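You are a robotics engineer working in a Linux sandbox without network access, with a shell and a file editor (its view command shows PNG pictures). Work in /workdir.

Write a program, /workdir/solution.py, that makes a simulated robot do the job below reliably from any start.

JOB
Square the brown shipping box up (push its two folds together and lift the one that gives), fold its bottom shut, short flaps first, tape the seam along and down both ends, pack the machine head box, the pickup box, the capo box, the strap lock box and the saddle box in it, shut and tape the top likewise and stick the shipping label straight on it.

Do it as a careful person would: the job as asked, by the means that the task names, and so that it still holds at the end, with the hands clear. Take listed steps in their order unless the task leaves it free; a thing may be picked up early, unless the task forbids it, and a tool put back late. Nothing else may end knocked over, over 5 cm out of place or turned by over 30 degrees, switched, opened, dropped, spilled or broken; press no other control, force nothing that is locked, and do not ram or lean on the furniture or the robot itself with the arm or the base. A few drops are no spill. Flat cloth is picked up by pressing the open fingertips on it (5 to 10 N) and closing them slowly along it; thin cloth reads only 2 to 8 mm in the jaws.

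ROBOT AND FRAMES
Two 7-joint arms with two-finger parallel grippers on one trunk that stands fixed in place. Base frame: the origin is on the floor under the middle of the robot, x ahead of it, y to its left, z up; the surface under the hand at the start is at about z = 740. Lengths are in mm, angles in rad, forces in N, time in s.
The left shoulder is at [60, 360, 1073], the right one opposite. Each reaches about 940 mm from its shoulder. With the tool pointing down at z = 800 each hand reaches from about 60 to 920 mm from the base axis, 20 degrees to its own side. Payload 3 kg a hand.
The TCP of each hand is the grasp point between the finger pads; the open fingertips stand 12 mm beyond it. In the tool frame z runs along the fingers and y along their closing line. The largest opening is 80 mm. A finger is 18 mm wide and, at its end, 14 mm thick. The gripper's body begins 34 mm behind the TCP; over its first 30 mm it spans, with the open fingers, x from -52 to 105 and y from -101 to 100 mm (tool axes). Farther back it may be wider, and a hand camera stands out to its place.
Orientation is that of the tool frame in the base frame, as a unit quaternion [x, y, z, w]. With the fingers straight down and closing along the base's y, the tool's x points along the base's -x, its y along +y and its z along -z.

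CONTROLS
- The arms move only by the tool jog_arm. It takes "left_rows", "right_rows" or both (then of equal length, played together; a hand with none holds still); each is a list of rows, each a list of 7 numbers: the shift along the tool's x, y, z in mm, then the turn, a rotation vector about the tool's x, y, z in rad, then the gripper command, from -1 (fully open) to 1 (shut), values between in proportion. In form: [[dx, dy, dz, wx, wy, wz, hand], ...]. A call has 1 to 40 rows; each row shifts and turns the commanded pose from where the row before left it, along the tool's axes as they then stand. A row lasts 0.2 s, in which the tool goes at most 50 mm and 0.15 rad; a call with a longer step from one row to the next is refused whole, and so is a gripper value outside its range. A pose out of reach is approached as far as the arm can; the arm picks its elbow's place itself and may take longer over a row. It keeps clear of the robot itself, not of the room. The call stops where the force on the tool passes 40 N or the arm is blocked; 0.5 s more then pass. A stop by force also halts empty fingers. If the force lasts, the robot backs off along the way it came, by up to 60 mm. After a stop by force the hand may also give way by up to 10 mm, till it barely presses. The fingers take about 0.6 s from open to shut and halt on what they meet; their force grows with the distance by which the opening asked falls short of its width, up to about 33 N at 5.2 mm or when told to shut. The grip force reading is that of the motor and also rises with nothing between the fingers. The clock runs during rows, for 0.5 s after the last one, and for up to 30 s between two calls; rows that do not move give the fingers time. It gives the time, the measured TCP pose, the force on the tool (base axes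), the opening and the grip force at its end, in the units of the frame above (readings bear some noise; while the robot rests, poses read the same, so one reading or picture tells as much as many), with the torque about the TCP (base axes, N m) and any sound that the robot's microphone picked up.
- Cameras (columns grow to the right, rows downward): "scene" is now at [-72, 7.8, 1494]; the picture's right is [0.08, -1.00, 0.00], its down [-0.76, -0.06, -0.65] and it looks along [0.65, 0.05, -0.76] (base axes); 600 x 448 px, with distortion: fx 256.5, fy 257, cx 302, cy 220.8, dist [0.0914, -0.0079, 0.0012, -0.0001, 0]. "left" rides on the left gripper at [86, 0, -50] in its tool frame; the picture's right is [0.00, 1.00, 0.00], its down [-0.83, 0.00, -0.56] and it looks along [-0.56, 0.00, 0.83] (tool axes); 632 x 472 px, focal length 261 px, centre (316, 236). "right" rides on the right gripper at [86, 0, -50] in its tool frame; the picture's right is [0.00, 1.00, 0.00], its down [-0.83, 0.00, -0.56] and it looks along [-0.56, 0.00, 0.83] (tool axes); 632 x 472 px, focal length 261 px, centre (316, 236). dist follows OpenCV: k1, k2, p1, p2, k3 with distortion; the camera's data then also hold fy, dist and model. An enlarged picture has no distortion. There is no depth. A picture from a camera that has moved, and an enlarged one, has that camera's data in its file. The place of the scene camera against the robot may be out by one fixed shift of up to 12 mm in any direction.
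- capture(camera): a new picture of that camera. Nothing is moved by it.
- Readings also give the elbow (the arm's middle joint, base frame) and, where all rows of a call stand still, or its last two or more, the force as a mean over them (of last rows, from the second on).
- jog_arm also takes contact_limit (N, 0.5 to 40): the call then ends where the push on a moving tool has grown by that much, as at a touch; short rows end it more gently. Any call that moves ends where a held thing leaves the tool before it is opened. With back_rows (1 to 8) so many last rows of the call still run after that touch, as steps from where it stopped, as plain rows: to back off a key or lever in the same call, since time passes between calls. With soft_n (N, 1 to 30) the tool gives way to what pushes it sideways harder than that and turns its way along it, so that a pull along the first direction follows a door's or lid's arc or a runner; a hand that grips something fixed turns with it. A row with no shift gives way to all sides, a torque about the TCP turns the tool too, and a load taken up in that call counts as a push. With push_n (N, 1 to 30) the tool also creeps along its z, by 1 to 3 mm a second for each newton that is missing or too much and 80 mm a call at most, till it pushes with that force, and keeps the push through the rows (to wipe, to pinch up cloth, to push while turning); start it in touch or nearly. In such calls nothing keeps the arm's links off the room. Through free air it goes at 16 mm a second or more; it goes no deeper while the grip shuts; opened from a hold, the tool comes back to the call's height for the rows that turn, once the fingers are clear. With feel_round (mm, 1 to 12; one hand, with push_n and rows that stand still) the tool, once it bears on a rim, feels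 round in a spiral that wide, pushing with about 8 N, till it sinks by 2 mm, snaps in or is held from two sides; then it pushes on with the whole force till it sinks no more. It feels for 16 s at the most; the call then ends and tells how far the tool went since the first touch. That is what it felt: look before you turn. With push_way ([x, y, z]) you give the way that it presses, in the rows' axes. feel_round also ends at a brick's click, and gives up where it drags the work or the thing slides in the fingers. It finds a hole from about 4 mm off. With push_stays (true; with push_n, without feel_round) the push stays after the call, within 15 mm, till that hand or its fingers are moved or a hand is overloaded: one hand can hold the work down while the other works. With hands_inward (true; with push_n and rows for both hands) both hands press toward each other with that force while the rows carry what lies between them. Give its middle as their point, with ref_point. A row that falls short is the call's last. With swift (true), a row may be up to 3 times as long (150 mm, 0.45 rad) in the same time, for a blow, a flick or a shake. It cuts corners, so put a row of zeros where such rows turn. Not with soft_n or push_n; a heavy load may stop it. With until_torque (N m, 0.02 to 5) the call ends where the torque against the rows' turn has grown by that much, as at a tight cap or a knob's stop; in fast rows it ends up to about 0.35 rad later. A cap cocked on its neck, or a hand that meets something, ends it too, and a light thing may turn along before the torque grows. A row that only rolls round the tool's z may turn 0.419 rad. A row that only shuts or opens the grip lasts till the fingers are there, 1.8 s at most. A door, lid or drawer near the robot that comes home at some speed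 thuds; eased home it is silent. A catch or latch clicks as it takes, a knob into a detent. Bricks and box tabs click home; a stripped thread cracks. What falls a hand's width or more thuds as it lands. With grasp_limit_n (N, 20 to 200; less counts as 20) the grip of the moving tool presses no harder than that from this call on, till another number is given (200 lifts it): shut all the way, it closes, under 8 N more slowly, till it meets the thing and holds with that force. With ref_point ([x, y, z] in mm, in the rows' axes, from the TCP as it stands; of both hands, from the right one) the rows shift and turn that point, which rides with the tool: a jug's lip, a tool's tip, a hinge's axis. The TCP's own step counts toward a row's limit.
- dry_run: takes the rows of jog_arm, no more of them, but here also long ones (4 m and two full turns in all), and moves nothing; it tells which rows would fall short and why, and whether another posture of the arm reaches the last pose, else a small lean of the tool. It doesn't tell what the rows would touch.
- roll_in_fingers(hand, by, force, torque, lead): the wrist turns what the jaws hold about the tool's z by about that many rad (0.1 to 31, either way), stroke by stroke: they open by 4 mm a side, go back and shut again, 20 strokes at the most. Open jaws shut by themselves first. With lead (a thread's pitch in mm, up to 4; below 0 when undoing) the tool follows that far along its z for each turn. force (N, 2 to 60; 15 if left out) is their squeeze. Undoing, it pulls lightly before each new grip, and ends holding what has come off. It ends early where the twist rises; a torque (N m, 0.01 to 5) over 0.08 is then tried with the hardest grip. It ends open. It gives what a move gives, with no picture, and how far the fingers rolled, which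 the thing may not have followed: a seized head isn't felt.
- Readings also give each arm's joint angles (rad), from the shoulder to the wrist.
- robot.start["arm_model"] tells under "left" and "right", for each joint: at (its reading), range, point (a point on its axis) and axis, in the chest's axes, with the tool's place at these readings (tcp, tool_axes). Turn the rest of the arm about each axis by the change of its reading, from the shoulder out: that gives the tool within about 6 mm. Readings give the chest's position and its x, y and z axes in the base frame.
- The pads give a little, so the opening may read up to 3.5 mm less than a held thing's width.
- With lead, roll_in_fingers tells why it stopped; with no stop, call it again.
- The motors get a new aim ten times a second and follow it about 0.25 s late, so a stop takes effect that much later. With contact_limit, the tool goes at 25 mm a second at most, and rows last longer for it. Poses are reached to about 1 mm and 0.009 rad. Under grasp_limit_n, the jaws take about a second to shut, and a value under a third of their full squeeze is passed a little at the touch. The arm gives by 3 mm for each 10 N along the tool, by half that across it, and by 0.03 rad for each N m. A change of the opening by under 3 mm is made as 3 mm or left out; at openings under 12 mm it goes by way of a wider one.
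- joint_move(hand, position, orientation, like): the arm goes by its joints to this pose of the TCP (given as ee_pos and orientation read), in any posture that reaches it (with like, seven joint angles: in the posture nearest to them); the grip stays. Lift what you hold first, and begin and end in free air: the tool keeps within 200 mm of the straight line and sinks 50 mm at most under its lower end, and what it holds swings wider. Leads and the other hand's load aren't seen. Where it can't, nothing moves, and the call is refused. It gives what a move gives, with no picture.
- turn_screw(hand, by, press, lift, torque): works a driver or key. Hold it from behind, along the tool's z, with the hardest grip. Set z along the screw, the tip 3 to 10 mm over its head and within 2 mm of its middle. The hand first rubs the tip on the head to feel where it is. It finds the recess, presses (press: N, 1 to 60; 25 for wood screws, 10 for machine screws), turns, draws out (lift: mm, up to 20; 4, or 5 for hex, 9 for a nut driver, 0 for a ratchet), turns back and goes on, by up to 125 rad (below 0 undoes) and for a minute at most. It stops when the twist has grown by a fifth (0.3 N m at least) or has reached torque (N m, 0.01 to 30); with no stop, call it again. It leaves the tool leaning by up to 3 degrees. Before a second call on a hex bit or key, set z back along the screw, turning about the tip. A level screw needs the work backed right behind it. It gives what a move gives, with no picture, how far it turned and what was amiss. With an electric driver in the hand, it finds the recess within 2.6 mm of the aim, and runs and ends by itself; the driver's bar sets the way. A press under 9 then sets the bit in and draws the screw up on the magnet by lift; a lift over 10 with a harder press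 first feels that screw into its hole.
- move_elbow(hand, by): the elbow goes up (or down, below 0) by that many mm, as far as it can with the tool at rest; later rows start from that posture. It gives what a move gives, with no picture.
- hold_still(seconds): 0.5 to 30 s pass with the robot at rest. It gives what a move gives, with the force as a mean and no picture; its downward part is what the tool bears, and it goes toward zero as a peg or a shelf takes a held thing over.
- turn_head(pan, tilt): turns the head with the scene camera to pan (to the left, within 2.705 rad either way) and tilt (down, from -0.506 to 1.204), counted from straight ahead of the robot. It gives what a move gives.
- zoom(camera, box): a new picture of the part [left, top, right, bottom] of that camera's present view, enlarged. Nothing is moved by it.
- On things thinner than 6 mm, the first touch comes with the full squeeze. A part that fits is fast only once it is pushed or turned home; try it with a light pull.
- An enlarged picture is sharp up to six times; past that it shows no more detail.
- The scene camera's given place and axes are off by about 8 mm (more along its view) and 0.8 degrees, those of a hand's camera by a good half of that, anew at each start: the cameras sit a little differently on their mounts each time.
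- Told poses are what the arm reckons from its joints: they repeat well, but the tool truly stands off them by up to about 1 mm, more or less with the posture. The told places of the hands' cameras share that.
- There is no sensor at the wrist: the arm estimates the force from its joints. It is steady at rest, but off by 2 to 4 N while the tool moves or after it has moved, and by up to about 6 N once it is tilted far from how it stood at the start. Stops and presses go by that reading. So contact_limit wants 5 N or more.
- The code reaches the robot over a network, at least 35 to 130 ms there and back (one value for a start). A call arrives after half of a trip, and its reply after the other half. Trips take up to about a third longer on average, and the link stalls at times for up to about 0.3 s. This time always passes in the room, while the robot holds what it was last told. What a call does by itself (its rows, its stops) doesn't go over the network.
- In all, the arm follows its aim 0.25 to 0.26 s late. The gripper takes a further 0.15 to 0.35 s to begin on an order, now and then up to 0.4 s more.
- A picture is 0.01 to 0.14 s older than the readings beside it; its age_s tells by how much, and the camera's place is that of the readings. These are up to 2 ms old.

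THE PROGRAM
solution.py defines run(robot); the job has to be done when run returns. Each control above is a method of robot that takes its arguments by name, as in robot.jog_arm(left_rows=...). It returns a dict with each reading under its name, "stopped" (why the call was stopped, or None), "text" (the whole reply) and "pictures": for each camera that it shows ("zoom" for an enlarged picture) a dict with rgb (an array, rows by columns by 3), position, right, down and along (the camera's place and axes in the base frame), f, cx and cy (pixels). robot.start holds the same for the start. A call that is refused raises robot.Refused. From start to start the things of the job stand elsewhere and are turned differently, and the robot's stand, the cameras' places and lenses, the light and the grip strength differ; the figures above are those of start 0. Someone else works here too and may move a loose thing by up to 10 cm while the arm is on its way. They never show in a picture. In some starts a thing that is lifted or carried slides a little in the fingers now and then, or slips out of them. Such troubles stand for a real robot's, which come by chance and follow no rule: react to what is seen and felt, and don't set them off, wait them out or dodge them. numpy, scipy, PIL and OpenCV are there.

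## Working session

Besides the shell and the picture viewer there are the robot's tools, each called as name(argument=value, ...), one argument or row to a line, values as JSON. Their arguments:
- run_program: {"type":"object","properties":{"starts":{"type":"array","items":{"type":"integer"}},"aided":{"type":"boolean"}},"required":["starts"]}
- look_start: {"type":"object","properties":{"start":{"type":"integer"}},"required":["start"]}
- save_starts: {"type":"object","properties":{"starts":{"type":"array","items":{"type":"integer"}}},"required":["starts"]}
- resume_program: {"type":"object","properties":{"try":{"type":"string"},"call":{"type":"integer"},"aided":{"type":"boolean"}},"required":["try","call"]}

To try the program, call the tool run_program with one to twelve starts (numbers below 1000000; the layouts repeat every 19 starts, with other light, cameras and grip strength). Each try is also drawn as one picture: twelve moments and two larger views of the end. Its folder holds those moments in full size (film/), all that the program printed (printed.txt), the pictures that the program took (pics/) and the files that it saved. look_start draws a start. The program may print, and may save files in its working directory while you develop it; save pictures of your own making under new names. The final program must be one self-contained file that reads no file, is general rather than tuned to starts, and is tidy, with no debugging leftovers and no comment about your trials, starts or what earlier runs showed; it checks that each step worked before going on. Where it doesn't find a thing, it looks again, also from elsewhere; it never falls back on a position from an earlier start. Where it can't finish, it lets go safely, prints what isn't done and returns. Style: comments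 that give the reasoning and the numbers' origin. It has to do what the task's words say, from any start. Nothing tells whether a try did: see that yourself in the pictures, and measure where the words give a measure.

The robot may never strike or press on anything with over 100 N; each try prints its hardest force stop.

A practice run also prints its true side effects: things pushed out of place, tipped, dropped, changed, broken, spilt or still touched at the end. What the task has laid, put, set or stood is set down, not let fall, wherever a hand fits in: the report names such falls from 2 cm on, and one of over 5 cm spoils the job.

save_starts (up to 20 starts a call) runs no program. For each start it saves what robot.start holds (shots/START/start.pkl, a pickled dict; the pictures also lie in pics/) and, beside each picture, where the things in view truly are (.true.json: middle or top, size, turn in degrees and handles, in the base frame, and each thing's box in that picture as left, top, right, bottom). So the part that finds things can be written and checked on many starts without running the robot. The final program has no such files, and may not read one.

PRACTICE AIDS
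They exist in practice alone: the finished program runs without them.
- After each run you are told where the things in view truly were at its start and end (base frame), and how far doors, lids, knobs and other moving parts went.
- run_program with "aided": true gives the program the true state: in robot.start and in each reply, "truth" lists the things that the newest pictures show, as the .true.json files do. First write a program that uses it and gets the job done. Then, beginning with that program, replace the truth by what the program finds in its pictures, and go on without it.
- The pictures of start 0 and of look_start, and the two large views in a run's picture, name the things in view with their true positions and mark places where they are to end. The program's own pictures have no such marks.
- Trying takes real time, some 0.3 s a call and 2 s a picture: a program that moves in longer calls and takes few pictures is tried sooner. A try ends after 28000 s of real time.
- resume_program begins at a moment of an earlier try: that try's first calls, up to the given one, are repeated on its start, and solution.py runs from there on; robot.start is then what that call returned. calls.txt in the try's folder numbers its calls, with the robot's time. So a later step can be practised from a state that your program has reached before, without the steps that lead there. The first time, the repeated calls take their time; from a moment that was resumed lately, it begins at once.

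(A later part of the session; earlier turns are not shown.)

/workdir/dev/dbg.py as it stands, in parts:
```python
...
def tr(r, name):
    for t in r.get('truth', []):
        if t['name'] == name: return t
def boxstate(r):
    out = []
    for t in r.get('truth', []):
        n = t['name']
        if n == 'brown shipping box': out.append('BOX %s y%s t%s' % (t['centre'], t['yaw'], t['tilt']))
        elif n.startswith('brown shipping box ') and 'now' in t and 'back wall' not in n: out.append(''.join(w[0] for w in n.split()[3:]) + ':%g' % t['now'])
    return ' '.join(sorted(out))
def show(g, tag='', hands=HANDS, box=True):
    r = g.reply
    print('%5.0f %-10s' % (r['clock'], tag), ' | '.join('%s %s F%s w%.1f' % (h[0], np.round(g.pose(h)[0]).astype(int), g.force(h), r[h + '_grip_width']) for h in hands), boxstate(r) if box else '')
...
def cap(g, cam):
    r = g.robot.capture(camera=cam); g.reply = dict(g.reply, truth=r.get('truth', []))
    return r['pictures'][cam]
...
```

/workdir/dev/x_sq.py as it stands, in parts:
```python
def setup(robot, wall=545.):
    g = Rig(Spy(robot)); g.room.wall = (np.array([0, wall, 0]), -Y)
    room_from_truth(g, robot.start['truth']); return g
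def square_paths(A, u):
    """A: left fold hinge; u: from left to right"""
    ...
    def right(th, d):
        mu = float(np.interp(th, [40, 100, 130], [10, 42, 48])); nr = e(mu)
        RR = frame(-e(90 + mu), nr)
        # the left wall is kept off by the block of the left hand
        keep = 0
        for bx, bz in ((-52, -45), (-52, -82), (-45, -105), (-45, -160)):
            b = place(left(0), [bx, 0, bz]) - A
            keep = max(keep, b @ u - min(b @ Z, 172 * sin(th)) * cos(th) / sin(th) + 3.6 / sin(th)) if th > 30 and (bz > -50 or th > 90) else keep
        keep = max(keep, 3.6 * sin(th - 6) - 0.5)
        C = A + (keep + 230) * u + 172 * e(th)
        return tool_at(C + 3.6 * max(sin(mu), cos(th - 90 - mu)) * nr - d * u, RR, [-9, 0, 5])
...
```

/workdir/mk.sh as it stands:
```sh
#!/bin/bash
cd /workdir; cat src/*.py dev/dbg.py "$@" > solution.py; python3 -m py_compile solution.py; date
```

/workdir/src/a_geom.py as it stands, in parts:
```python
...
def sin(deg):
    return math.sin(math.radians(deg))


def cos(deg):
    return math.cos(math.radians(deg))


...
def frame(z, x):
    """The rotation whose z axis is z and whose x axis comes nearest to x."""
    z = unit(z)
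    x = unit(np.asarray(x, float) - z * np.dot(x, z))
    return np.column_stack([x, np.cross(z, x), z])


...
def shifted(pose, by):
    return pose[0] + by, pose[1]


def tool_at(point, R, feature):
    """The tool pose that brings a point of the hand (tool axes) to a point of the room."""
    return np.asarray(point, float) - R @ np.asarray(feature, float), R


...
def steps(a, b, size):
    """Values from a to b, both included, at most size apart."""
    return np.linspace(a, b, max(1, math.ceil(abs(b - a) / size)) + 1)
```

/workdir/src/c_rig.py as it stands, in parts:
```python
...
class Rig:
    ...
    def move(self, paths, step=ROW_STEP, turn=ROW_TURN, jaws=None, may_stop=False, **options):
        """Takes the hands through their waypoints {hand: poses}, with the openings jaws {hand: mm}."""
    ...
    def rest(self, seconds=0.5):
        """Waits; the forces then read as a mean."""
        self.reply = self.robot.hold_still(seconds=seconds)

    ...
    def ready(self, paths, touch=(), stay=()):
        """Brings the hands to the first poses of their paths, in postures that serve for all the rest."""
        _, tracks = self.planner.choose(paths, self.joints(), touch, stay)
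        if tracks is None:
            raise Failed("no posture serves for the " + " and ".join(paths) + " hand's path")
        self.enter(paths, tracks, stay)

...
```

```bash
cd /workdir; cut -c1-170 $(ls -d runs/* | tail -1)/printed.txt | sed 's/ [a-z][bt]f:-\?0[.0-9]*//g' | head -22
```

```text
   19 squared    l [536 296 755] F[0.3 3.9 3. ] w39.9 | r [536  20 927] F[ 0.2 -2.5  2.6] w10.2 BOX [535.0, 127.0, 742.0] y-90.0 t0 ltf:
   27 held       l [536 296 755] F[0.3 3.8 2.8] w39.9 | r [536  20 927] F[ 0.2 -2.5  2.5] w10.2 BOX [535.0, 126.0, 742.0] y-90.0 t0
   34 held       l [536 296 755] F[0.4 3.6 2.6] w39.9 | r [536  20 927] F[ 0.2 -2.3  2.5] w10.2 BOX [535.0, 126.0, 742.0] y-90.0 t0
   42 held       l [536 296 755] F[0.4 3.5 2.6] w39.9 | r [536  20 927] F[ 0.2 -2.2  2.4] w10.2 BOX [535.0, 126.0, 742.0] y-90.0 t0
   44 back 85    r [535   0 926] F[ 0.4 -0.4 -2.2] w10.2 BOX [529.0, 134.0, 742.0] y-92.0 t0 bbf:1.6 lw:86.2
   46 back 75    r [534 -20 920] F[ 0.1 -0.1  1.5] w10.2 BOX [528.0, 139.0, 742.0] y-92.0 t0 bbf:1.6 lw:78.4
   48 back 65    r [535 -36 908] F[ 0.6  0.7 -0.8] w10.2 BOX [527.0, 154.0, 742.0] y-92.0 t0 bbf:1.6 lw:67.6
   50 back 55    r [536 -53 892] F[0.9 0.9 0.1] w10.2 BOX [526.0, 168.0, 742.0] y-91.0 t0 bbf:1.6 lw:55.7
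   52 back 45    r [535 -76 872] F[ 0.7 -0.2  0.5] w10.2 BOX [526.0, 169.0, 742.0] y-91.0 t0 bbf:1.6 lw:45.6
   54 back 35    r [535 -95 849] F[ 0.  -1.8  1.9] w10.2 BOX [526.0, 169.0, 742.0] y-91.0 t0 lw:35.6
   59 over 120   l [535 298 753] F[ 0.4  8.9 -3.8] w39.9 | r [536  33 918] F[-0.3 -1.8 26.5] w10.2 BOX [525.0, 116.0, 743.0] y-91.0 t0 bbf:1.5 
   61 back 110   r [535  29 918] F[ 2.4 -3.   2.3] w10.2 BOX [524.0, 114.0, 742.0] y-91.0 t0 bbf:1.5 lw:103.4
   63 back 100   r [535  27 924] F[ 0.1  0.  -1.4] w10.2 BOX [524.0, 116.0, 742.0] y-91.0 t0 bbf:1.5 lw:100.6
   65 back 90    r [534  10 926] F[ 0.2  0.1 -0.7] w10.2 BOX [523.0, 129.0, 742.0] y-90.0 t0 bbf:1.7 lw:90.6
   67 back 80    r [534 -10 923] F[ 0.2  0.3 -0.6] w10.2 BOX [524.0, 131.0, 742.0] y-90.0 t0 bbf:1.6 lw:84
   69 back 70    r [534 -28 914] F[ 0.7 -0.4 -0.6] w10.2 BOX [523.0, 132.0, 742.0] y-90.0 t0 bbf:1.6 lw:78.7
   NOTE #33 jog_arm ['stopped in row 14 (right hand): the force on the tool passed its limit at 57 N (the readings are from after the stop); the commanded pose is now the
Traceback (most recent call last):
```

```bash
cd /workdir && sed -i 's/\[40, 100, 130\], \[10, 42, 48\]/[40, 90], [10, 40]/' dev/x_sq.py && cat > dev/e5.py <<'EOF'
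def run(robot):
    g = setup(robot); cap(g, 'scene')
    u = -Y; e = lambda a: cos(a) * u + sin(a) * Z
    left, right = square_paths(np.array([535, 286, 743.6]), u)
    press = [(2, -6), (2, -2), (2, 0), (2, 2), (2, 4), (3, 4), (4, 4), (5, 4), (6, 4), (6, 6), (6, 8), (6, 9), (6, 9)]
    press += [(t, np.interp(t, [6, 20, 45], [9, 3, 1.5])) for t in list(range(8, 20, 2)) + list(range(20, 93, 3))]
    L = [shifted(left(-6), 90 * Z), shifted(left(-6), 8 * Z)] + [left(d) for t, d in press]
    R = [shifted(right(2, -6), 90 * Z), shifted(right(2, -6), 8 * Z)] + [right(t, d) for t, d in press]
    g.ready({'left': L, 'right': R})
    g.move({'left': L, 'right': R}, jaws={'left': 40, 'right': 10}); show(g, 'squared')
    g.move({'right': [shifted(R[-1], -3 * Z)]}); show(g, 'pressed')
    g.move({'left': [shifted(L[-1], 10 * Y), shifted(L[-1], 40 * Y + 60 * Z), shifted(L[-1], 130 * Y + 250 * Z)]}); show(g, 'left off')
    def arc(th, d):
        B = np.array([535, tr(g.reply, 'brown shipping box')['centre'][1] - 115, 743.6])
        nr = e(40); return tool_at(B + (172 - d) * e(th) + 3.6 * nr, frame(-e(130), nr), [-9, 0, 5 if th < 125 else np.interp(th, [125, 150], [5, 11])])
    t = 92
    for top in (120, 140, 155):
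        g.move({'right': [arc(a, 2) for a in steps(t, top, 4)]}); show(g, 'over %d' % top, ['right'])
        t = top - 85
        g.move({'right': [arc(a, 0) for a in steps(top, t, 4)]}); show(g, 'back', ['right'])
        g.rest(5); show(g, 'later', ['right'])
        t = max(t, tr(g.reply, 'brown shipping box left wall')['now'] - 5)
        if top < 155 and t < 85:
            # bring it upright again against the left hand
            b = tr(g.reply, 'brown shipping box')['centre'][1] + 115
            left, right = square_paths(np.array([535, b + 45, 743.6]), u)
            g.move({'left': [shifted(left(-30), 200 * Z), shifted(left(-30), 5 * Z), left(0)]})
            g.move({'right': [arc(a, 1) for a in steps(t, 92, 4)]}); g.move({'right': [arc(92, 3)]}); show(g, 'upright')
            g.move({'left': [shifted(left(0), 10 * Y), shifted(left(0), 40 * Y + 60 * Z), shifted(left(0), 130 * Y + 250 * Z)]}); t = 92
    g.move({'right': [shifted(g.aim['right'], 60 * Z)]}); g.rest(20); show(g, 'end'); cap(g, 'scene')
EOF
./mk.sh dev/x_sq.py dev/e5.py; sed -i "s/elif n.startswith('brown shipping box ') and 'now' in t and 'back wall' not in n:/elif n.startswith('brown shipping box ') and 'now' in t and 'back wall' not in n and abs(t['now']) > 2.5:/" dev/dbg.py; ./mk.sh dev/x_sq.py dev/e5.py
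```

```text
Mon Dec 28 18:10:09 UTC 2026
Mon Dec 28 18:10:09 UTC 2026
```

run_program(
  starts=[6],
  aided=true,
)

```text
start 6: the program crashed; ended at 24 s after 8 calls; force stops 0; side effects: none; picture: runs/010_start6/film.png
truly, at the start (base frame, mm): brown shipping box middle [535.0, 171.0, 742.0], turned -90.0 degrees; machine head box middle [726.0, 376.0, 759.0], turned -90.0 degrees; brown shipping box inside top [490.0, 171.0, 829.0], turned -90.0 degrees; pickup box middle [411.0, 440.0, 758.0], turned -83.0 degrees; capo box middle [594.0, 447.0, 754.0], turned -87.0 degrees; strap lock box middle [798.0, 248.0, 755.0], turned -62.0 degrees; saddle box middle [821.0, 36.0, 752.0], turned -68.0 degrees; shipping label middle [680.0, -380.0, 815.0], turned -90.0 degrees; brown shipping box back wall middle [535.0, -1.0, 752.0], turned to 178.0 degrees (shut 90.0, open 0.0); red tape gun middle [548.0, -216.0, 769.0], turned 2.0 degrees; brown shipping box back bottom flap middle [441.0, -1.0, 752.0], turned to 0.0 degrees (shut 90.0, open 0.0); brown shipping box back top flap middle [629.0, -1.0, 752.0], turned to 0.0 degrees (shut 90.0, open 0.0); brown shipping box left bottom flap middle [445.0, 200.0, 749.0], turned to 0.0 degrees (shut 90.0, open 0.0); brown shipping box front bottom flap middle [441.0, 171.0, 742.0], turned to 0.0 degrees (shut 90.0, open 0.0); brown shipping box left wall middle [535.0, 200.0, 749.0], turned to 2.0 degrees (shut 90.0, open 0.0); brown shipping box front top flap middle [629.0, 171.0, 742.0], turned to 0.0 degrees (shut 90.0, open 0.0)
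truly, at the end (base frame, mm): brown shipping box middle [535.0, 207.0, 742.0], turned -90.0 degrees; machine head box middle [726.0, 376.0, 759.0], turned -90.0 degrees; brown shipping box inside top [490.0, 207.0, 829.0], turned -90.0 degrees; pickup box middle [411.0, 440.0, 758.0], turned -83.0 degrees; capo box middle [594.0, 447.0, 754.0], turned -87.0 degrees; strap lock box middle [798.0, 248.0, 755.0], turned -62.0 degrees; saddle box middle [821.0, 36.0, 752.0], turned -68.0 degrees; shipping label middle [680.0, -380.0, 815.0], turned -90.0 degrees; brown shipping box back wall middle [535.0, 57.0, 830.0], turned to 150.7 degrees (shut 90.0, open 0.0); brown shipping box back bottom flap middle [441.0, 57.0, 830.0], turned to 0.0 degrees (shut 90.0, open 0.0); brown shipping box back top flap middle [630.0, 58.0, 830.0], turned to 0.0 degrees (shut 90.0, open 0.0); brown shipping box left wall middle [534.0, 248.0, 787.0], turned to 29.3 degrees (shut 90.0, open 0.0); brown shipping box left bottom flap middle [444.0, 248.0, 787.0], turned to 0.0 degrees (shut 90.0, open 0.0); brown shipping box left top flap middle [625.0, 248.0, 787.0], turned to 0.0 degrees (shut 90.0, open 0.0); brown shipping box right bottom flap middle [445.0, 16.0, 784.0], turned to -0.0 degrees (shut 90.0, open 0.0); brown shipping box front bottom flap middle [440.0, 207.0, 742.0], turned to 0.1 degrees (shut 90.0, open 0.0)
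truly, parts that move: brown shipping box back wall turns from 90 (shut) to 0 (open) degrees: 178 at the start, 89.7 to 178 on the way, 150.7 at the end; brown shipping box back bottom flap turns from 90 (shut) to 0 (open) degrees: 0 at the start, 0 to 0 on the way, 0 at the end; brown shipping box back top flap turns from 90 (shut) to 0 (open) degrees: 0 at the start, 0 to 0 on the way, 0 at the end; brown shipping box left bottom flap turns from 90 (shut) to 0 (open) degrees: 0 at the start, 0 to 0 on the way, 0 at the end; brown shipping box front bottom flap turns from 90 (shut) to 0 (open) degrees: 0 at the start, 0 to 0.1 on the way, 0.1 at the end; brown shipping box left wall turns from 90 (shut) to 0 (open) degrees: 2 at the start, 2 to 90.3 on the way, 29.3 at the end; brown shipping box front top flap turns from 90 (shut) to 0 (open) degrees: 0 at the start, 0 to 0 on the way, 0 at the end; brown shipping box left top flap turns from 90 (shut) to 0 (open) degrees: 0 at the start, 0 to 0 on the way, 0 at the end
   18 squared    l [536 297 756] F[0.9 5.2 4. ] w39.9 | r [536  14 928] F[ 0.4 -3.9  2.5] w10.2 BOX [536.0, 133.0, 742.0] y-90.0 t0 lw:90
   19 pressed    l [536 297 756] F[1.  6.3 3.3] w39.9 | r [536  15 928] F[-2.4 -4.3  9.4] w10.2 BOX [536.0, 132.0, 742.0] y-90.0 t0 lw:90.3
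   22 left off   l [ 536  425 1004] F[ 0.   0.4 -0.2] w39.9 | r [535  15 923] F[ 0.6  0.6 -0.3] w10.2 BOX [535.0, 207.0, 742.0] y-90.0 t0 lw:48.3
Traceback (most recent call last):
  File "solution.py", line 560, in run
    g.move({'right': [arc(a, 2) for a in steps(t, top, 4)]}); show(g, 'over %d' % top, ['right'])
    ~~~~~~^^^^^^^^^^^^^^^^^^^^^^^^^^^^^^^^^^^^^^^^^^^^^^^^^^
  File "solution.py", line 403, in move
    raise Failed(stopped)
<run_path>.Failed: the right hand fell short by 30 mm and 0.00 rad
```

```bash
cd /workdir && ls -la . src dev runs && cat mk.sh
```

```text
.:
total 72
drwxr-xr-x  9 agent agent  4096 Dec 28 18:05 .
drwxr-xr-x 22 root  root   4096 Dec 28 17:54 ..
drwxr-xr-x  2 agent agent  4096 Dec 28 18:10 __pycache__
drwxr-xr-x  2 agent agent  4096 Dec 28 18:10 dev
-rwxr-xr-x  1 agent agent   109 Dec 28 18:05 mk.sh
drwxr-xr-x  2 agent agent  4096 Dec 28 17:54 pics
drwxr-xr-x 11 agent agent  4096 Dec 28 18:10 runs
drwxr-xr-x 21 agent agent  4096 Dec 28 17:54 shots
-rw-r--r--  1 agent agent 28498 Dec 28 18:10 solution.py
drwxr-xr-x  2 agent agent  4096 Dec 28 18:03 src
drwxr-xr-x  3 agent agent  4096 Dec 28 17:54 start0

dev:
total 64
drwxr-xr-x 2 agent agent 4096 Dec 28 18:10 .
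drwxr-xr-x 9 agent agent 4096 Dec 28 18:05 ..
-rw-r--r-- 1 agent agent 6057 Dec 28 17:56 base.py
-rw-r--r-- 1 agent agent 3024 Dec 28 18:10 dbg.py
-rw-r--r-- 1 agent agent  998 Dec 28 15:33 e1.py
-rw-r--r-- 1 agent agent 1277 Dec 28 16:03 e2.py
-rw-r--r-- 1 agent agent 2259 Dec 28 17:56 e3.py
-rw-r--r-- 1 agent agent 2511 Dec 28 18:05 e4.py
-rw-r--r-- 1 agent agent 2260 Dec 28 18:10 e5.py
-rw-r--r-- 1 agent agent 2108 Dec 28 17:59 kin.py
-rw-r--r-- 1 agent agent  704 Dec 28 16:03 mont.py
-rw-r--r-- 1 agent agent 1386 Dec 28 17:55 ortho.py
-rw-r--r-- 1 agent agent 1289 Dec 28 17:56 sq.py
-rw-r--r-- 1 agent agent 1152 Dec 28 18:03 t1.py
-rw-r--r-- 1 agent agent 1998 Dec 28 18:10 x_sq.py

runs:
total 44
drwxr-xr-x 11 agent agent 4096 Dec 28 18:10 .
drwxr-xr-x  9 agent agent 4096 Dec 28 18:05 ..
drwxr-xr-x  3 agent agent 4096 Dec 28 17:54 002_start0
drwxr-xr-x  2 agent agent 4096 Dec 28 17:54 003_start0
drwxr-xr-x  2 agent agent 4096 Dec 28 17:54 004_start3
drwxr-xr-x  2 agent agent 4096 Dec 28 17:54 005_start6
drwxr-xr-x  2 agent agent 4096 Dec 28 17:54 006_start6
drwxr-xr-x  4 agent agent 4096 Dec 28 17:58 007_start6
drwxr-xr-x  4 agent agent 4096 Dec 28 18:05 008_start6
drwxr-xr-x  4 agent agent 4096 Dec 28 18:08 009_start6
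drwxr-xr-x  4 agent agent 4096 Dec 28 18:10 010_start6

src:
total 36
drwxr-xr-x 2 agent agent  4096 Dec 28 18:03 .
drwxr-xr-x 9 agent agent  4096 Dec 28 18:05 ..
-rw-r--r-- 1 agent agent  3037 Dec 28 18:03 a_geom.py
-rw-r--r-- 1 agent agent 12863 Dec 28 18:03 b_arm.py
-rw-r--r-- 1 agent agent  5316 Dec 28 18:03 c_rig.py
#!/bin/bash
cd /workdir; cat src/*.py dev/dbg.py "$@" > solution.py; python3 -m py_compile solution.py; date
```

```bash
cd /workdir && cat src/a_geom.py src/b_arm.py src/c_rig.py
```

```text
"""Erect a shipping carton, tape it, pack five small boxes in it, close it and label it.

Lengths are in mm and angles in degrees, except joint angles and the robot's rows (rad).
A pose is a pair (position, rotation matrix) in the base frame.
"""
import math

import cv2
import numpy as np
from scipy.optimize import least_squares
from scipy.spatial.transform import Rotation

X, Y, Z = np.eye(3)
HANDS = ("left", "right")


class Failed(Exception):
    """A step did not work out; the text says what was seen or felt."""


# ---------------------------------------------------------------- geometry

def unit(v):
    v = np.asarray(v, float)
    return v / np.linalg.norm(v)


def sin(deg):
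    return math.sin(math.radians(deg))


def cos(deg):
    return math.cos(math.radians(deg))


def wrap(deg, period=360.0):
    return (deg + period / 2) % period - period / 2


def heading(v):
    return math.degrees(math.atan2(v[1], v[0]))


def rot(axis, deg):
    return Rotation.from_rotvec(unit(axis) * math.radians(deg)).as_matrix()


def frame(z, x):
    """The rotation whose z axis is z and whose x axis comes nearest to x."""
    z = unit(z)
    x = unit(np.asarray(x, float) - z * np.dot(x, z))
    return np.column_stack([x, np.cross(z, x), z])


def turn_between(R0, R1):
    """The turn from R0 to R1 as a rotation vector in R0's axes (rad)."""
    return Rotation.from_matrix(R0.T @ R1).as_rotvec()


def compose(a, b):
    return a[0] + a[1] @ b[0], a[1] @ b[1]


def inverse(a):
    return -a[1].T @ a[0], a[1].T


def place(pose, points):
    """Points given in a pose's frame, in the base frame."""
    return np.asarray(points, float) @ pose[1].T + pose[0]


def local(pose, points):
    return (np.asarray(points, float) - pose[0]) @ pose[1]


def shifted(pose, by):
    return pose[0] + by, pose[1]


def tool_at(point, R, feature):
    """The tool pose that brings a point of the hand (tool axes) to a point of the room."""
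    return np.asarray(point, float) - R @ np.asarray(feature, float), R


def between(a, b, share):
    turn = Rotation.from_rotvec(turn_between(a[1], b[1]) * share).as_matrix()
    return a[0] + (b[0] - a[0]) * share, a[1] @ turn


def densify(paths, step, turn):
    """Cuts the legs of equally long paths into pieces of at most step mm and turn rad.

    Returns the poses after each piece, and for each the index of the waypoint it leads to.
    """
    out, legs = {hand: [] for hand in paths}, []
    for k in range(1, len(next(iter(paths.values())))):
        n = max(max(np.linalg.norm(p[k][0] - p[k - 1][0]) / step,
                    np.linalg.norm(turn_between(p[k - 1][1], p[k][1])) / turn) for p in paths.values())
        n = max(1, math.ceil(n - 1e-6))
        legs += [k] * n
        for hand, p in paths.items():
            out[hand] += [between(p[k - 1], p[k], (i + 1) / n) for i in range(n)]
    return out, legs


def steps(a, b, size):
    """Values from a to b, both included, at most size apart."""
    return np.linspace(a, b, max(1, math.ceil(abs(b - a) / size)) + 1)


# ---------------------------------------------------------------- the arms' model and posture planning

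# The hand in tool axes. The fingertips are 12 beyond the TCP and 18 wide; the body is a bar of
# 38 x 200; a block sits on its -x side, and the camera on a stalk on its +x side.
TIP, FINGER_HALF_WIDTH, FINGER_THICK = 12.0, 9.0, 14.0
HAND_BALLS = ([(0, y, z, 25) for y in (-80, -48, -16, 16, 48, 80) for z in (-57, -86)]
              + [(-36, 0, -56, 22), (-36, 0, -76, 22), (93, 0, -64, 21), (58, 0, -79, 12)])
FINGER_BALLS = [(0, y, z, 14) for y in (-47, -20, 20, 47) for z in (0, -22)]
JOINT_MARGIN = 0.12   # rad; nearer to a limit the controller leaves the least-motion rule
ARM_GAP = 15.0        # what the arms are to keep from the room and from each other


class Arm:
    """Kinematics of one arm for many postures at once, and its shape as a set of balls."""

    def __init__(self, model, chest):
        self.at = np.array(model["at"])
        self.low, self.high = np.array(model["range"]).T
        self.points = np.array(model["point"]) + chest
        self.axes = np.array([unit(a) for a in model["axis"]])
        self.tool = (np.array(model["tcp"]) + chest,
                     Rotation.from_matrix(np.array(model["tool_axes"]).T).as_matrix())
        self.cross = np.array([np.cross(np.eye(3), a) for a in self.axes])
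        shoulder, upper, elbow, wrist = self.points[[0, 2, 3, 4]]
        fore = self.axes[4] * np.sign(self.axes[4] @ (wrist - elbow))
        links = [(0, shoulder - 150 * Z, 75), (0, shoulder - 270 * Z, 90),
                 (1, shoulder + 0.45 * (upper - shoulder), 65), (2, shoulder + 0.8 * (upper - shoulder), 65),
                 (3, wrist - 300 * fore, 65), (4, wrist - 215 * fore, 62), (5, wrist, 56),
                 (5, place(self.tool, [0, 0, -232]), 52), (5, place(self.tool, [0, 0, -185]), 50),
                 (6, place(self.tool, [0, 0, -135]), 47)]
        for side in (-1, 1):   # the joints' drums, and the forearm's bridge, taken on both sides
            links += [(1, shoulder + 70 * side * self.axes[1], 66), (2, elbow + 55 * side * self.axes[3], 60),
                      (4, wrist - 125 * fore + 60 * side * self.axes[5], 48),
                      (4, wrist + 62 * side * self.axes[5], 58), (6, place(self.tool, [0, 68 * side, -130]), 26)]
        self.links = sorted(links, key=lambda ball: ball[0])
        self.load = []   # balls (tool axes) round what the hand holds

    def frames(self, Q):
        """Each link's motion from the model's posture, as turns (n, 7, 3, 3) and shifts (n, 7, 3)."""
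        angle = (Q - self.at)[..., None, None]
        own = np.eye(3) + np.sin(angle) * self.cross + (1 - np.cos(angle)) * (self.cross @ self.cross)
        own_shift = self.points - np.einsum("njab,jb->nja", own, self.points)
        turns, shifts = own.copy(), own_shift.copy()
        for j in range(1, 7):
            turns[:, j] = turns[:, j - 1] @ own[:, j]
            shifts[:, j] = shifts[:, j - 1] + np.einsum("nab,nb->na", turns[:, j - 1], own_shift[:, j])
        return turns, shifts

    def pose(self, q):
        turns, shifts = self.frames(np.asarray(q)[None])
        return compose((shifts[0, 6], turns[0, 6]), self.tool)

    def step_to(self, Q, pose, damping=1e-5):
        """One least-motion step of the postures Q towards a pose; also how far off they were."""
        turns, shifts = self.frames(Q)
        p, R = turns[:, 6] @ self.tool[0] + shifts[:, 6], turns[:, 6] @ self.tool[1]
        axes = np.einsum("njab,jb->nja", turns, self.axes)
        points = np.einsum("njab,jb->nja", turns, self.points) + shifts
        Jt = np.concatenate([np.cross(axes, p[:, None] - points) / 1000, axes], axis=2)
        error = np.hstack([(pose[0] - p) / 1000, Rotation.from_matrix(pose[1] @ R.transpose(0, 2, 1)).as_rotvec()])
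        dq = (Jt @ np.linalg.solve(Jt.transpose(0, 2, 1) @ Jt + damping * np.eye(6), error[..., None]))[..., 0]
        dq *= np.minimum(1, 0.5 / (np.abs(dq).max(axis=1, keepdims=True) + 1e-9))
        return Q + dq, np.linalg.norm(error, axis=1)

    def postures(self, pose, near, rng):
        """A spread of postures that reach a pose, those found from the posture near first."""
        Q = np.vstack([near, near + rng.normal(0, 0.5, (30, 7)), rng.uniform(self.low, self.high, (130, 7))])
        for _ in range(45):
            Q, off = self.step_to(np.clip(Q, self.low + JOINT_MARGIN, self.high - JOINT_MARGIN), pose, 1e-3)
        found = []
        for q in Q[off < 2e-3]:
            if all(np.abs(q - other).max() > 0.12 for other in found):
                found.append(q)
        return np.array(found).reshape(-1, 7)

    def follow(self, Q, poses):
        """The postures (n, t, 7) in which the controller would take the tool through the poses.

        Also gives each one's reserve: under 0 it meets a joint's limit or a singular posture.
        """
        track, reserve = [], np.full(len(Q), 9.0)
        for pose in poses:
            before = Q
            for _ in range(3):
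                Q, off = self.step_to(Q, pose)
            margin = np.minimum(Q - self.low, self.high - Q).min(axis=1)
            reserve = np.minimum.reduce([reserve, margin / JOINT_MARGIN - 1, (2e-3 - off) * 2e3,
                                         (0.42 - np.abs(Q - before).max(axis=1)) * 8, (Q[:, 3] - 0.6) * 4])
            track.append(Q)
        return np.stack(track, axis=1), reserve

    def balls(self, Q, fingers=True):
        """Centres (n, k, 3), radii and link numbers of the arm's balls; 7 is the hand, 8 its end."""
        rows = self.links + [(7, place(self.tool, b[:3]), b[3]) for b in HAND_BALLS]
        if fingers:
            rows += [(8, place(self.tool, b[:3]), b[3]) for b in FINGER_BALLS + self.load]
        link = np.array([row[0] for row in rows])
        turns, shifts = self.frames(Q)
        own = np.minimum(link, 6)
        centres = np.einsum("nkab,kb->nka", turns[:, own], np.array([row[1] for row in rows])) + shifts[:, own]
        return centres, np.array([row[2] for row in rows], float), link


def ball_gap(a, ra, b, rb):
    """The least gap between two sets of balls, for each of n moments."""
    square = ((a * a).sum(-1)[:, :, None] + (b * b).sum(-1)[:, None] - 2 * a @ b.transpose(0, 2, 1))
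    return (np.sqrt(np.maximum(square, 0)) - ra[:, None] - rb).min(axis=(1, 2))


class Room:
    """What the arms must keep clear of: the bench's top, the wall at the left, and boxes round things."""

    def __init__(self):
        self.top = 740.0
        self.wall = (np.array([0.0, 520.0, 0.0]), -Y)   # a point and the normal; cautious until it is seen
        self.things = {}                               # name: (pose, half sizes)

    def gaps(self, centres, radii, skip=()):
        gap = np.minimum(centres[..., 2] - self.top, (centres - self.wall[0]) @ self.wall[1])
        for name, (pose, half) in self.things.items():
            if name not in skip:
                out = np.abs(local(pose, centres)) - half
                gap = np.minimum(gap, np.linalg.norm(np.maximum(out, 0), axis=-1) + np.minimum(out.max(-1), 0))
        return gap - radii


class Planner:
    """Picks postures for tool paths, and finds free ways from one posture to another."""

    def __init__(self, start, room):
        chest = np.array(start["chest position"])
        self.arms = {hand: Arm(start["arm_model"][hand], chest) for hand in HANDS}
        self.room = room
        self.rng = np.random.default_rng(0)

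    def clearance(self, hand, Q, touch=None):
        """How far the postures Q keep from the room and from the arm's own base and upper arm.

        With touch (names of things), the hand is at work: its path is laid out by the step
        itself, so the fingers, and the hand against those things, are left out.
        """
        centres, radii, link = self.arms[hand].balls(Q, fingers=touch is None)
        arm, end = (link >= 2) & (link < 7), link >= 7
        gap = self.room.gaps(centres[:, arm], radii[arm]).min(axis=1)
        own = ball_gap(centres[:, link >= 5], radii[link >= 5], centres[:, link <= 1], radii[link <= 1])
        folded = ball_gap(centres[:, end], radii[end], centres[:, (link == 2) | (link == 3)],
                          radii[(link == 2) | (link == 3)])
        # The hand's balls are generous by a few mm and its place is known exactly: it may come nearer.
        near = self.room.gaps(centres[:, end], radii[end], touch or ()).min(axis=1)
        return np.minimum.reduce([gap, own, folded, near + (0 if touch is None else ARM_GAP)])

    def mutual(self, left, right, fingers=True):
        a, ra, _ = self.arms["left"].balls(left, fingers)
        b, rb, _ = self.arms["right"].balls(right, fingers)
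        return ball_gap(a, ra, b, rb)

    def tracks(self, hand, poses, now, touch, stay=False):
        """The usable ways to play the poses as (worth, track), best first; with stay, from now alone."""
        arm = self.arms[hand]
        Q = now[None] if stay else arm.postures(poses[0], now, self.rng)
        if not len(Q):
            return []
        tracks, reserve = arm.follow(Q, poses)
        found = []
        for track, spare in zip(tracks, reserve):
            if spare > -0.5:
                spare = min(spare, self.clearance(hand, track, touch).min() / ARM_GAP - 1, 1.5)
                found.append((spare - 0.08 * np.abs(track[0] - now).sum(), spare, track))
        return sorted((f for f in found if f[1] > -0.5), key=lambda f: -f[0])

    def choose(self, paths, now, touch, stay=()):
        """Postures for the hands' paths, played together: (reserve, {hand: track}), or (-9, None)."""
        dense, _ = densify({hand: [p[0]] + list(p) for hand, p in paths.items()}, 30, 0.12)
        count = len(next(iter(dense.values())))
        options = {hand: self.tracks(hand, dense[hand], now[hand], touch, hand in stay)[:8] if hand in paths
                   else [(9, 9, np.tile(now[hand], (count, 1)))] for hand in HANDS}
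        best = (-99, -9, None)
        for worth_l, spare_l, left in options["left"]:
            for worth_r, spare_r, right in options["right"]:
                if min(worth_l, worth_r) > best[0]:
                    spare = min(spare_l, spare_r, self.mutual(left, right, False).min() / ARM_GAP - 1)
                    worth = spare + min(worth_l - spare_l, worth_r - spare_r)
                    if spare > -0.5 and worth > best[0]:
                        best = (worth, spare, {"left": left, "right": right})
        return best[1:]

    def way(self, hand, now, goal):
        """Joint waypoints from the present posture to the goal, clear of everything, or None."""
        arm, other = self.arms[hand], now["left" if hand == "right" else "right"]

        def gaps(Q):
            pair = (Q, other[None]) if hand == "left" else (other[None], Q)
            return np.minimum(self.clearance(hand, Q), self.mutual(*pair))

        ends = np.array([now[hand], goal])
        end_gaps = gaps(ends) - 3

        def free(a, b):
            # Near its ends the way may be as tight as they are; elsewhere it keeps a wide berth.
            Q = np.linspace(a, b, 2 + int(np.abs(b - a).sum() / 0.06))
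            need = (end_gaps + 40 * np.abs(Q[:, None] - ends).max(axis=2)).min(axis=1)
            return bool(np.all(gaps(Q) >= np.minimum(need, 2 * ARM_GAP)))

        if free(*ends):
            return [goal]
        trees = [([ends[0]], [-1]), ([ends[1]], [-1])]
        for k in range(2500):   # two trees of free postures grow until they see each other
            (nodes, parents), (far_nodes, far_parents) = trees[k % 2], trees[1 - k % 2]
            aim = ends[0] + (ends[1] - ends[0]) * self.rng.random() + self.rng.normal(0, 0.4 + k / 1500, 7)
            aim = np.clip(aim, arm.low + JOINT_MARGIN, arm.high - JOINT_MARGIN)
            i = int(np.argmin(np.linalg.norm(np.array(nodes) - aim, axis=1)))
            new = nodes[i] + (aim - nodes[i]) * min(1, 0.8 / np.linalg.norm(aim - nodes[i]))
            if not free(nodes[i], new):
                continue
            nodes.append(new)
            parents.append(i)
            j = int(np.argmin(np.linalg.norm(np.array(far_nodes) - new, axis=1)))
            if free(new, far_nodes[j]):
                halves = [self.branch(nodes, parents, len(nodes) - 1), self.branch(far_nodes, far_parents, j)]
                chain = halves[k % 2][::-1] + halves[1 - k % 2]
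                short, i = [], 0
                while i < len(chain) - 1:
                    i = next(j for j in range(len(chain) - 1, i, -1) if j == i + 1 or free(chain[i], chain[j]))
                    short.append(chain[i])
                return short
        return None

    @staticmethod
    def branch(nodes, parents, i):
        chain = []
        while i >= 0:
            chain.append(nodes[i])
            i = parents[i]
        return chain


# ---------------------------------------------------------------- driving the robot

ROW_STEP, ROW_TURN = 45.0, 0.14   # a little under the limits of a row


class Rig:
    """Moves the hands along poses in the base frame and keeps the latest readings."""

    def __init__(self, robot):
        self.robot, self.reply = robot, robot.start
        self.room = Room()
        self.planner = Planner(robot.start, self.room)
        # Rows count from the commanded pose, which under load is not the measured one.
        self.aim = {hand: self.pose(hand) for hand in HANDS}
        self.jaws = {hand: self.opening(hand) for hand in HANDS}

    def pose(self, hand):
        return (np.array(self.reply[hand + "_ee_pos"], float),
                Rotation.from_quat(self.reply[hand + "_orientation"]).as_matrix())

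    def force(self, hand):
        return np.array(self.reply[hand + "_contact_force"], float)

    def opening(self, hand):
        return float(self.reply[hand + "_grip_width"])

    def joints(self):
        return {hand: np.array(self.reply[hand + "_joint angles"], float) for hand in HANDS}

    def play(self, rows, **options):
        """Plays rows {hand: rows}, 40 to a call; returns why it stopped, or None."""
        for i in range(0, len(next(iter(rows.values()))), 40):
            self.reply = self.robot.jog_arm(**{hand + "_rows": r[i:i + 40] for hand, r in rows.items()}, **options)
            if self.reply["stopped"]:
                break
        return self.reply["stopped"]

    def move(self, paths, step=ROW_STEP, turn=ROW_TURN, jaws=None, may_stop=False, **options):
        """Takes the hands through their waypoints {hand: poses}, with the openings jaws {hand: mm}."""
        self.jaws.update(jaws or {})
        dense, _ = densify({hand: [self.aim[hand]] + list(p) for hand, p in paths.items()}, step, turn)
        rows = {}
        for hand, poses in dense.items():
            grip = float(np.clip(1 - self.jaws[hand] / 40, -1, 1))
            rows[hand] = [[*map(float, a[1].T @ (b[0] - a[0])), *map(float, turn_between(a[1], b[1])), grip]
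                          for a, b in zip([self.aim[hand]] + poses, poses)]
        stopped = self.play(rows, **options)
        for hand, poses in dense.items():
            off = np.linalg.norm(poses[-1][0] - self.pose(hand)[0])
            askew = np.linalg.norm(turn_between(poses[-1][1], self.pose(hand)[1]))
            if not stopped and (off > 20 or askew > 0.15):   # more than the arm gives under 40 N
                stopped = f"the {hand} hand fell short by {off:.0f} mm and {askew:.2f} rad"
        for hand, poses in dense.items():
            self.aim[hand] = self.pose(hand) if stopped else poses[-1]
        if stopped and not may_stop:
            raise Failed(stopped)
        return stopped

    def grip(self, jaws, **options):
        """Sets the openings {hand: mm} with the tools at rest, and waits for the fingers."""
        self.move({hand: [self.aim[hand]] * 3 for hand in jaws}, jaws=jaws, may_stop=True, **options)

    def rest(self, seconds=0.5):
        """Waits; the forces then read as a mean."""
        self.reply = self.robot.hold_still(seconds=seconds)

    def swing(self, hand, goal, pose):
        """Goes by the joints, through free air, into the posture goal, which reaches pose."""
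        arm = self.planner.arms[hand]
        for _ in range(4):
            way = self.planner.way(hand, self.joints(), goal)
            if way is None:
                break
            chain = [self.joints()[hand]]
            for q in way:   # short legs, so that the robot's own way is the one that was checked
                chain += list(np.linspace(chain[-1], q, 2 + int(np.abs(q - chain[-1])[:6].max() / 1.0))[1:])
            try:
                for q in chain[1:]:
                    p, R = pose if q is chain[-1] else arm.pose(q)
                    self.reply = self.robot.joint_move(
                        hand=hand, position=p.tolist(), orientation=Rotation.from_matrix(R).as_quat().tolist(),
                        like=q.tolist())
                    self.aim[hand] = self.pose(hand) if self.reply["stopped"] else (p, R)
                    if self.reply["stopped"]:
                        raise Failed(self.reply["stopped"])
                return
            except self.robot.Refused:
                continue
        raise Failed(f"no free way for the {hand} arm")

    def ready(self, paths, touch=(), stay=()):
        """Brings the hands to the first poses of their paths, in postures that serve for all the rest."""
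        _, tracks = self.planner.choose(paths, self.joints(), touch, stay)
        if tracks is None:
            raise Failed("no posture serves for the " + " and ".join(paths) + " hand's path")
        self.enter(paths, tracks, stay)

    def enter(self, paths, tracks, stay=()):
        hands = [hand for hand in paths if hand not in stay]
        if len(hands) == 2:   # the arm whose goal is not in the other's way goes first
            now = self.joints()
            if (self.planner.mutual(tracks["left"][:1], now["right"][None])
                    < self.planner.mutual(now["left"][None], tracks["right"][:1])):
                hands = ["right", "left"]
        for hand in hands:
            self.swing(hand, tracks[hand][0], paths[hand][0])
```

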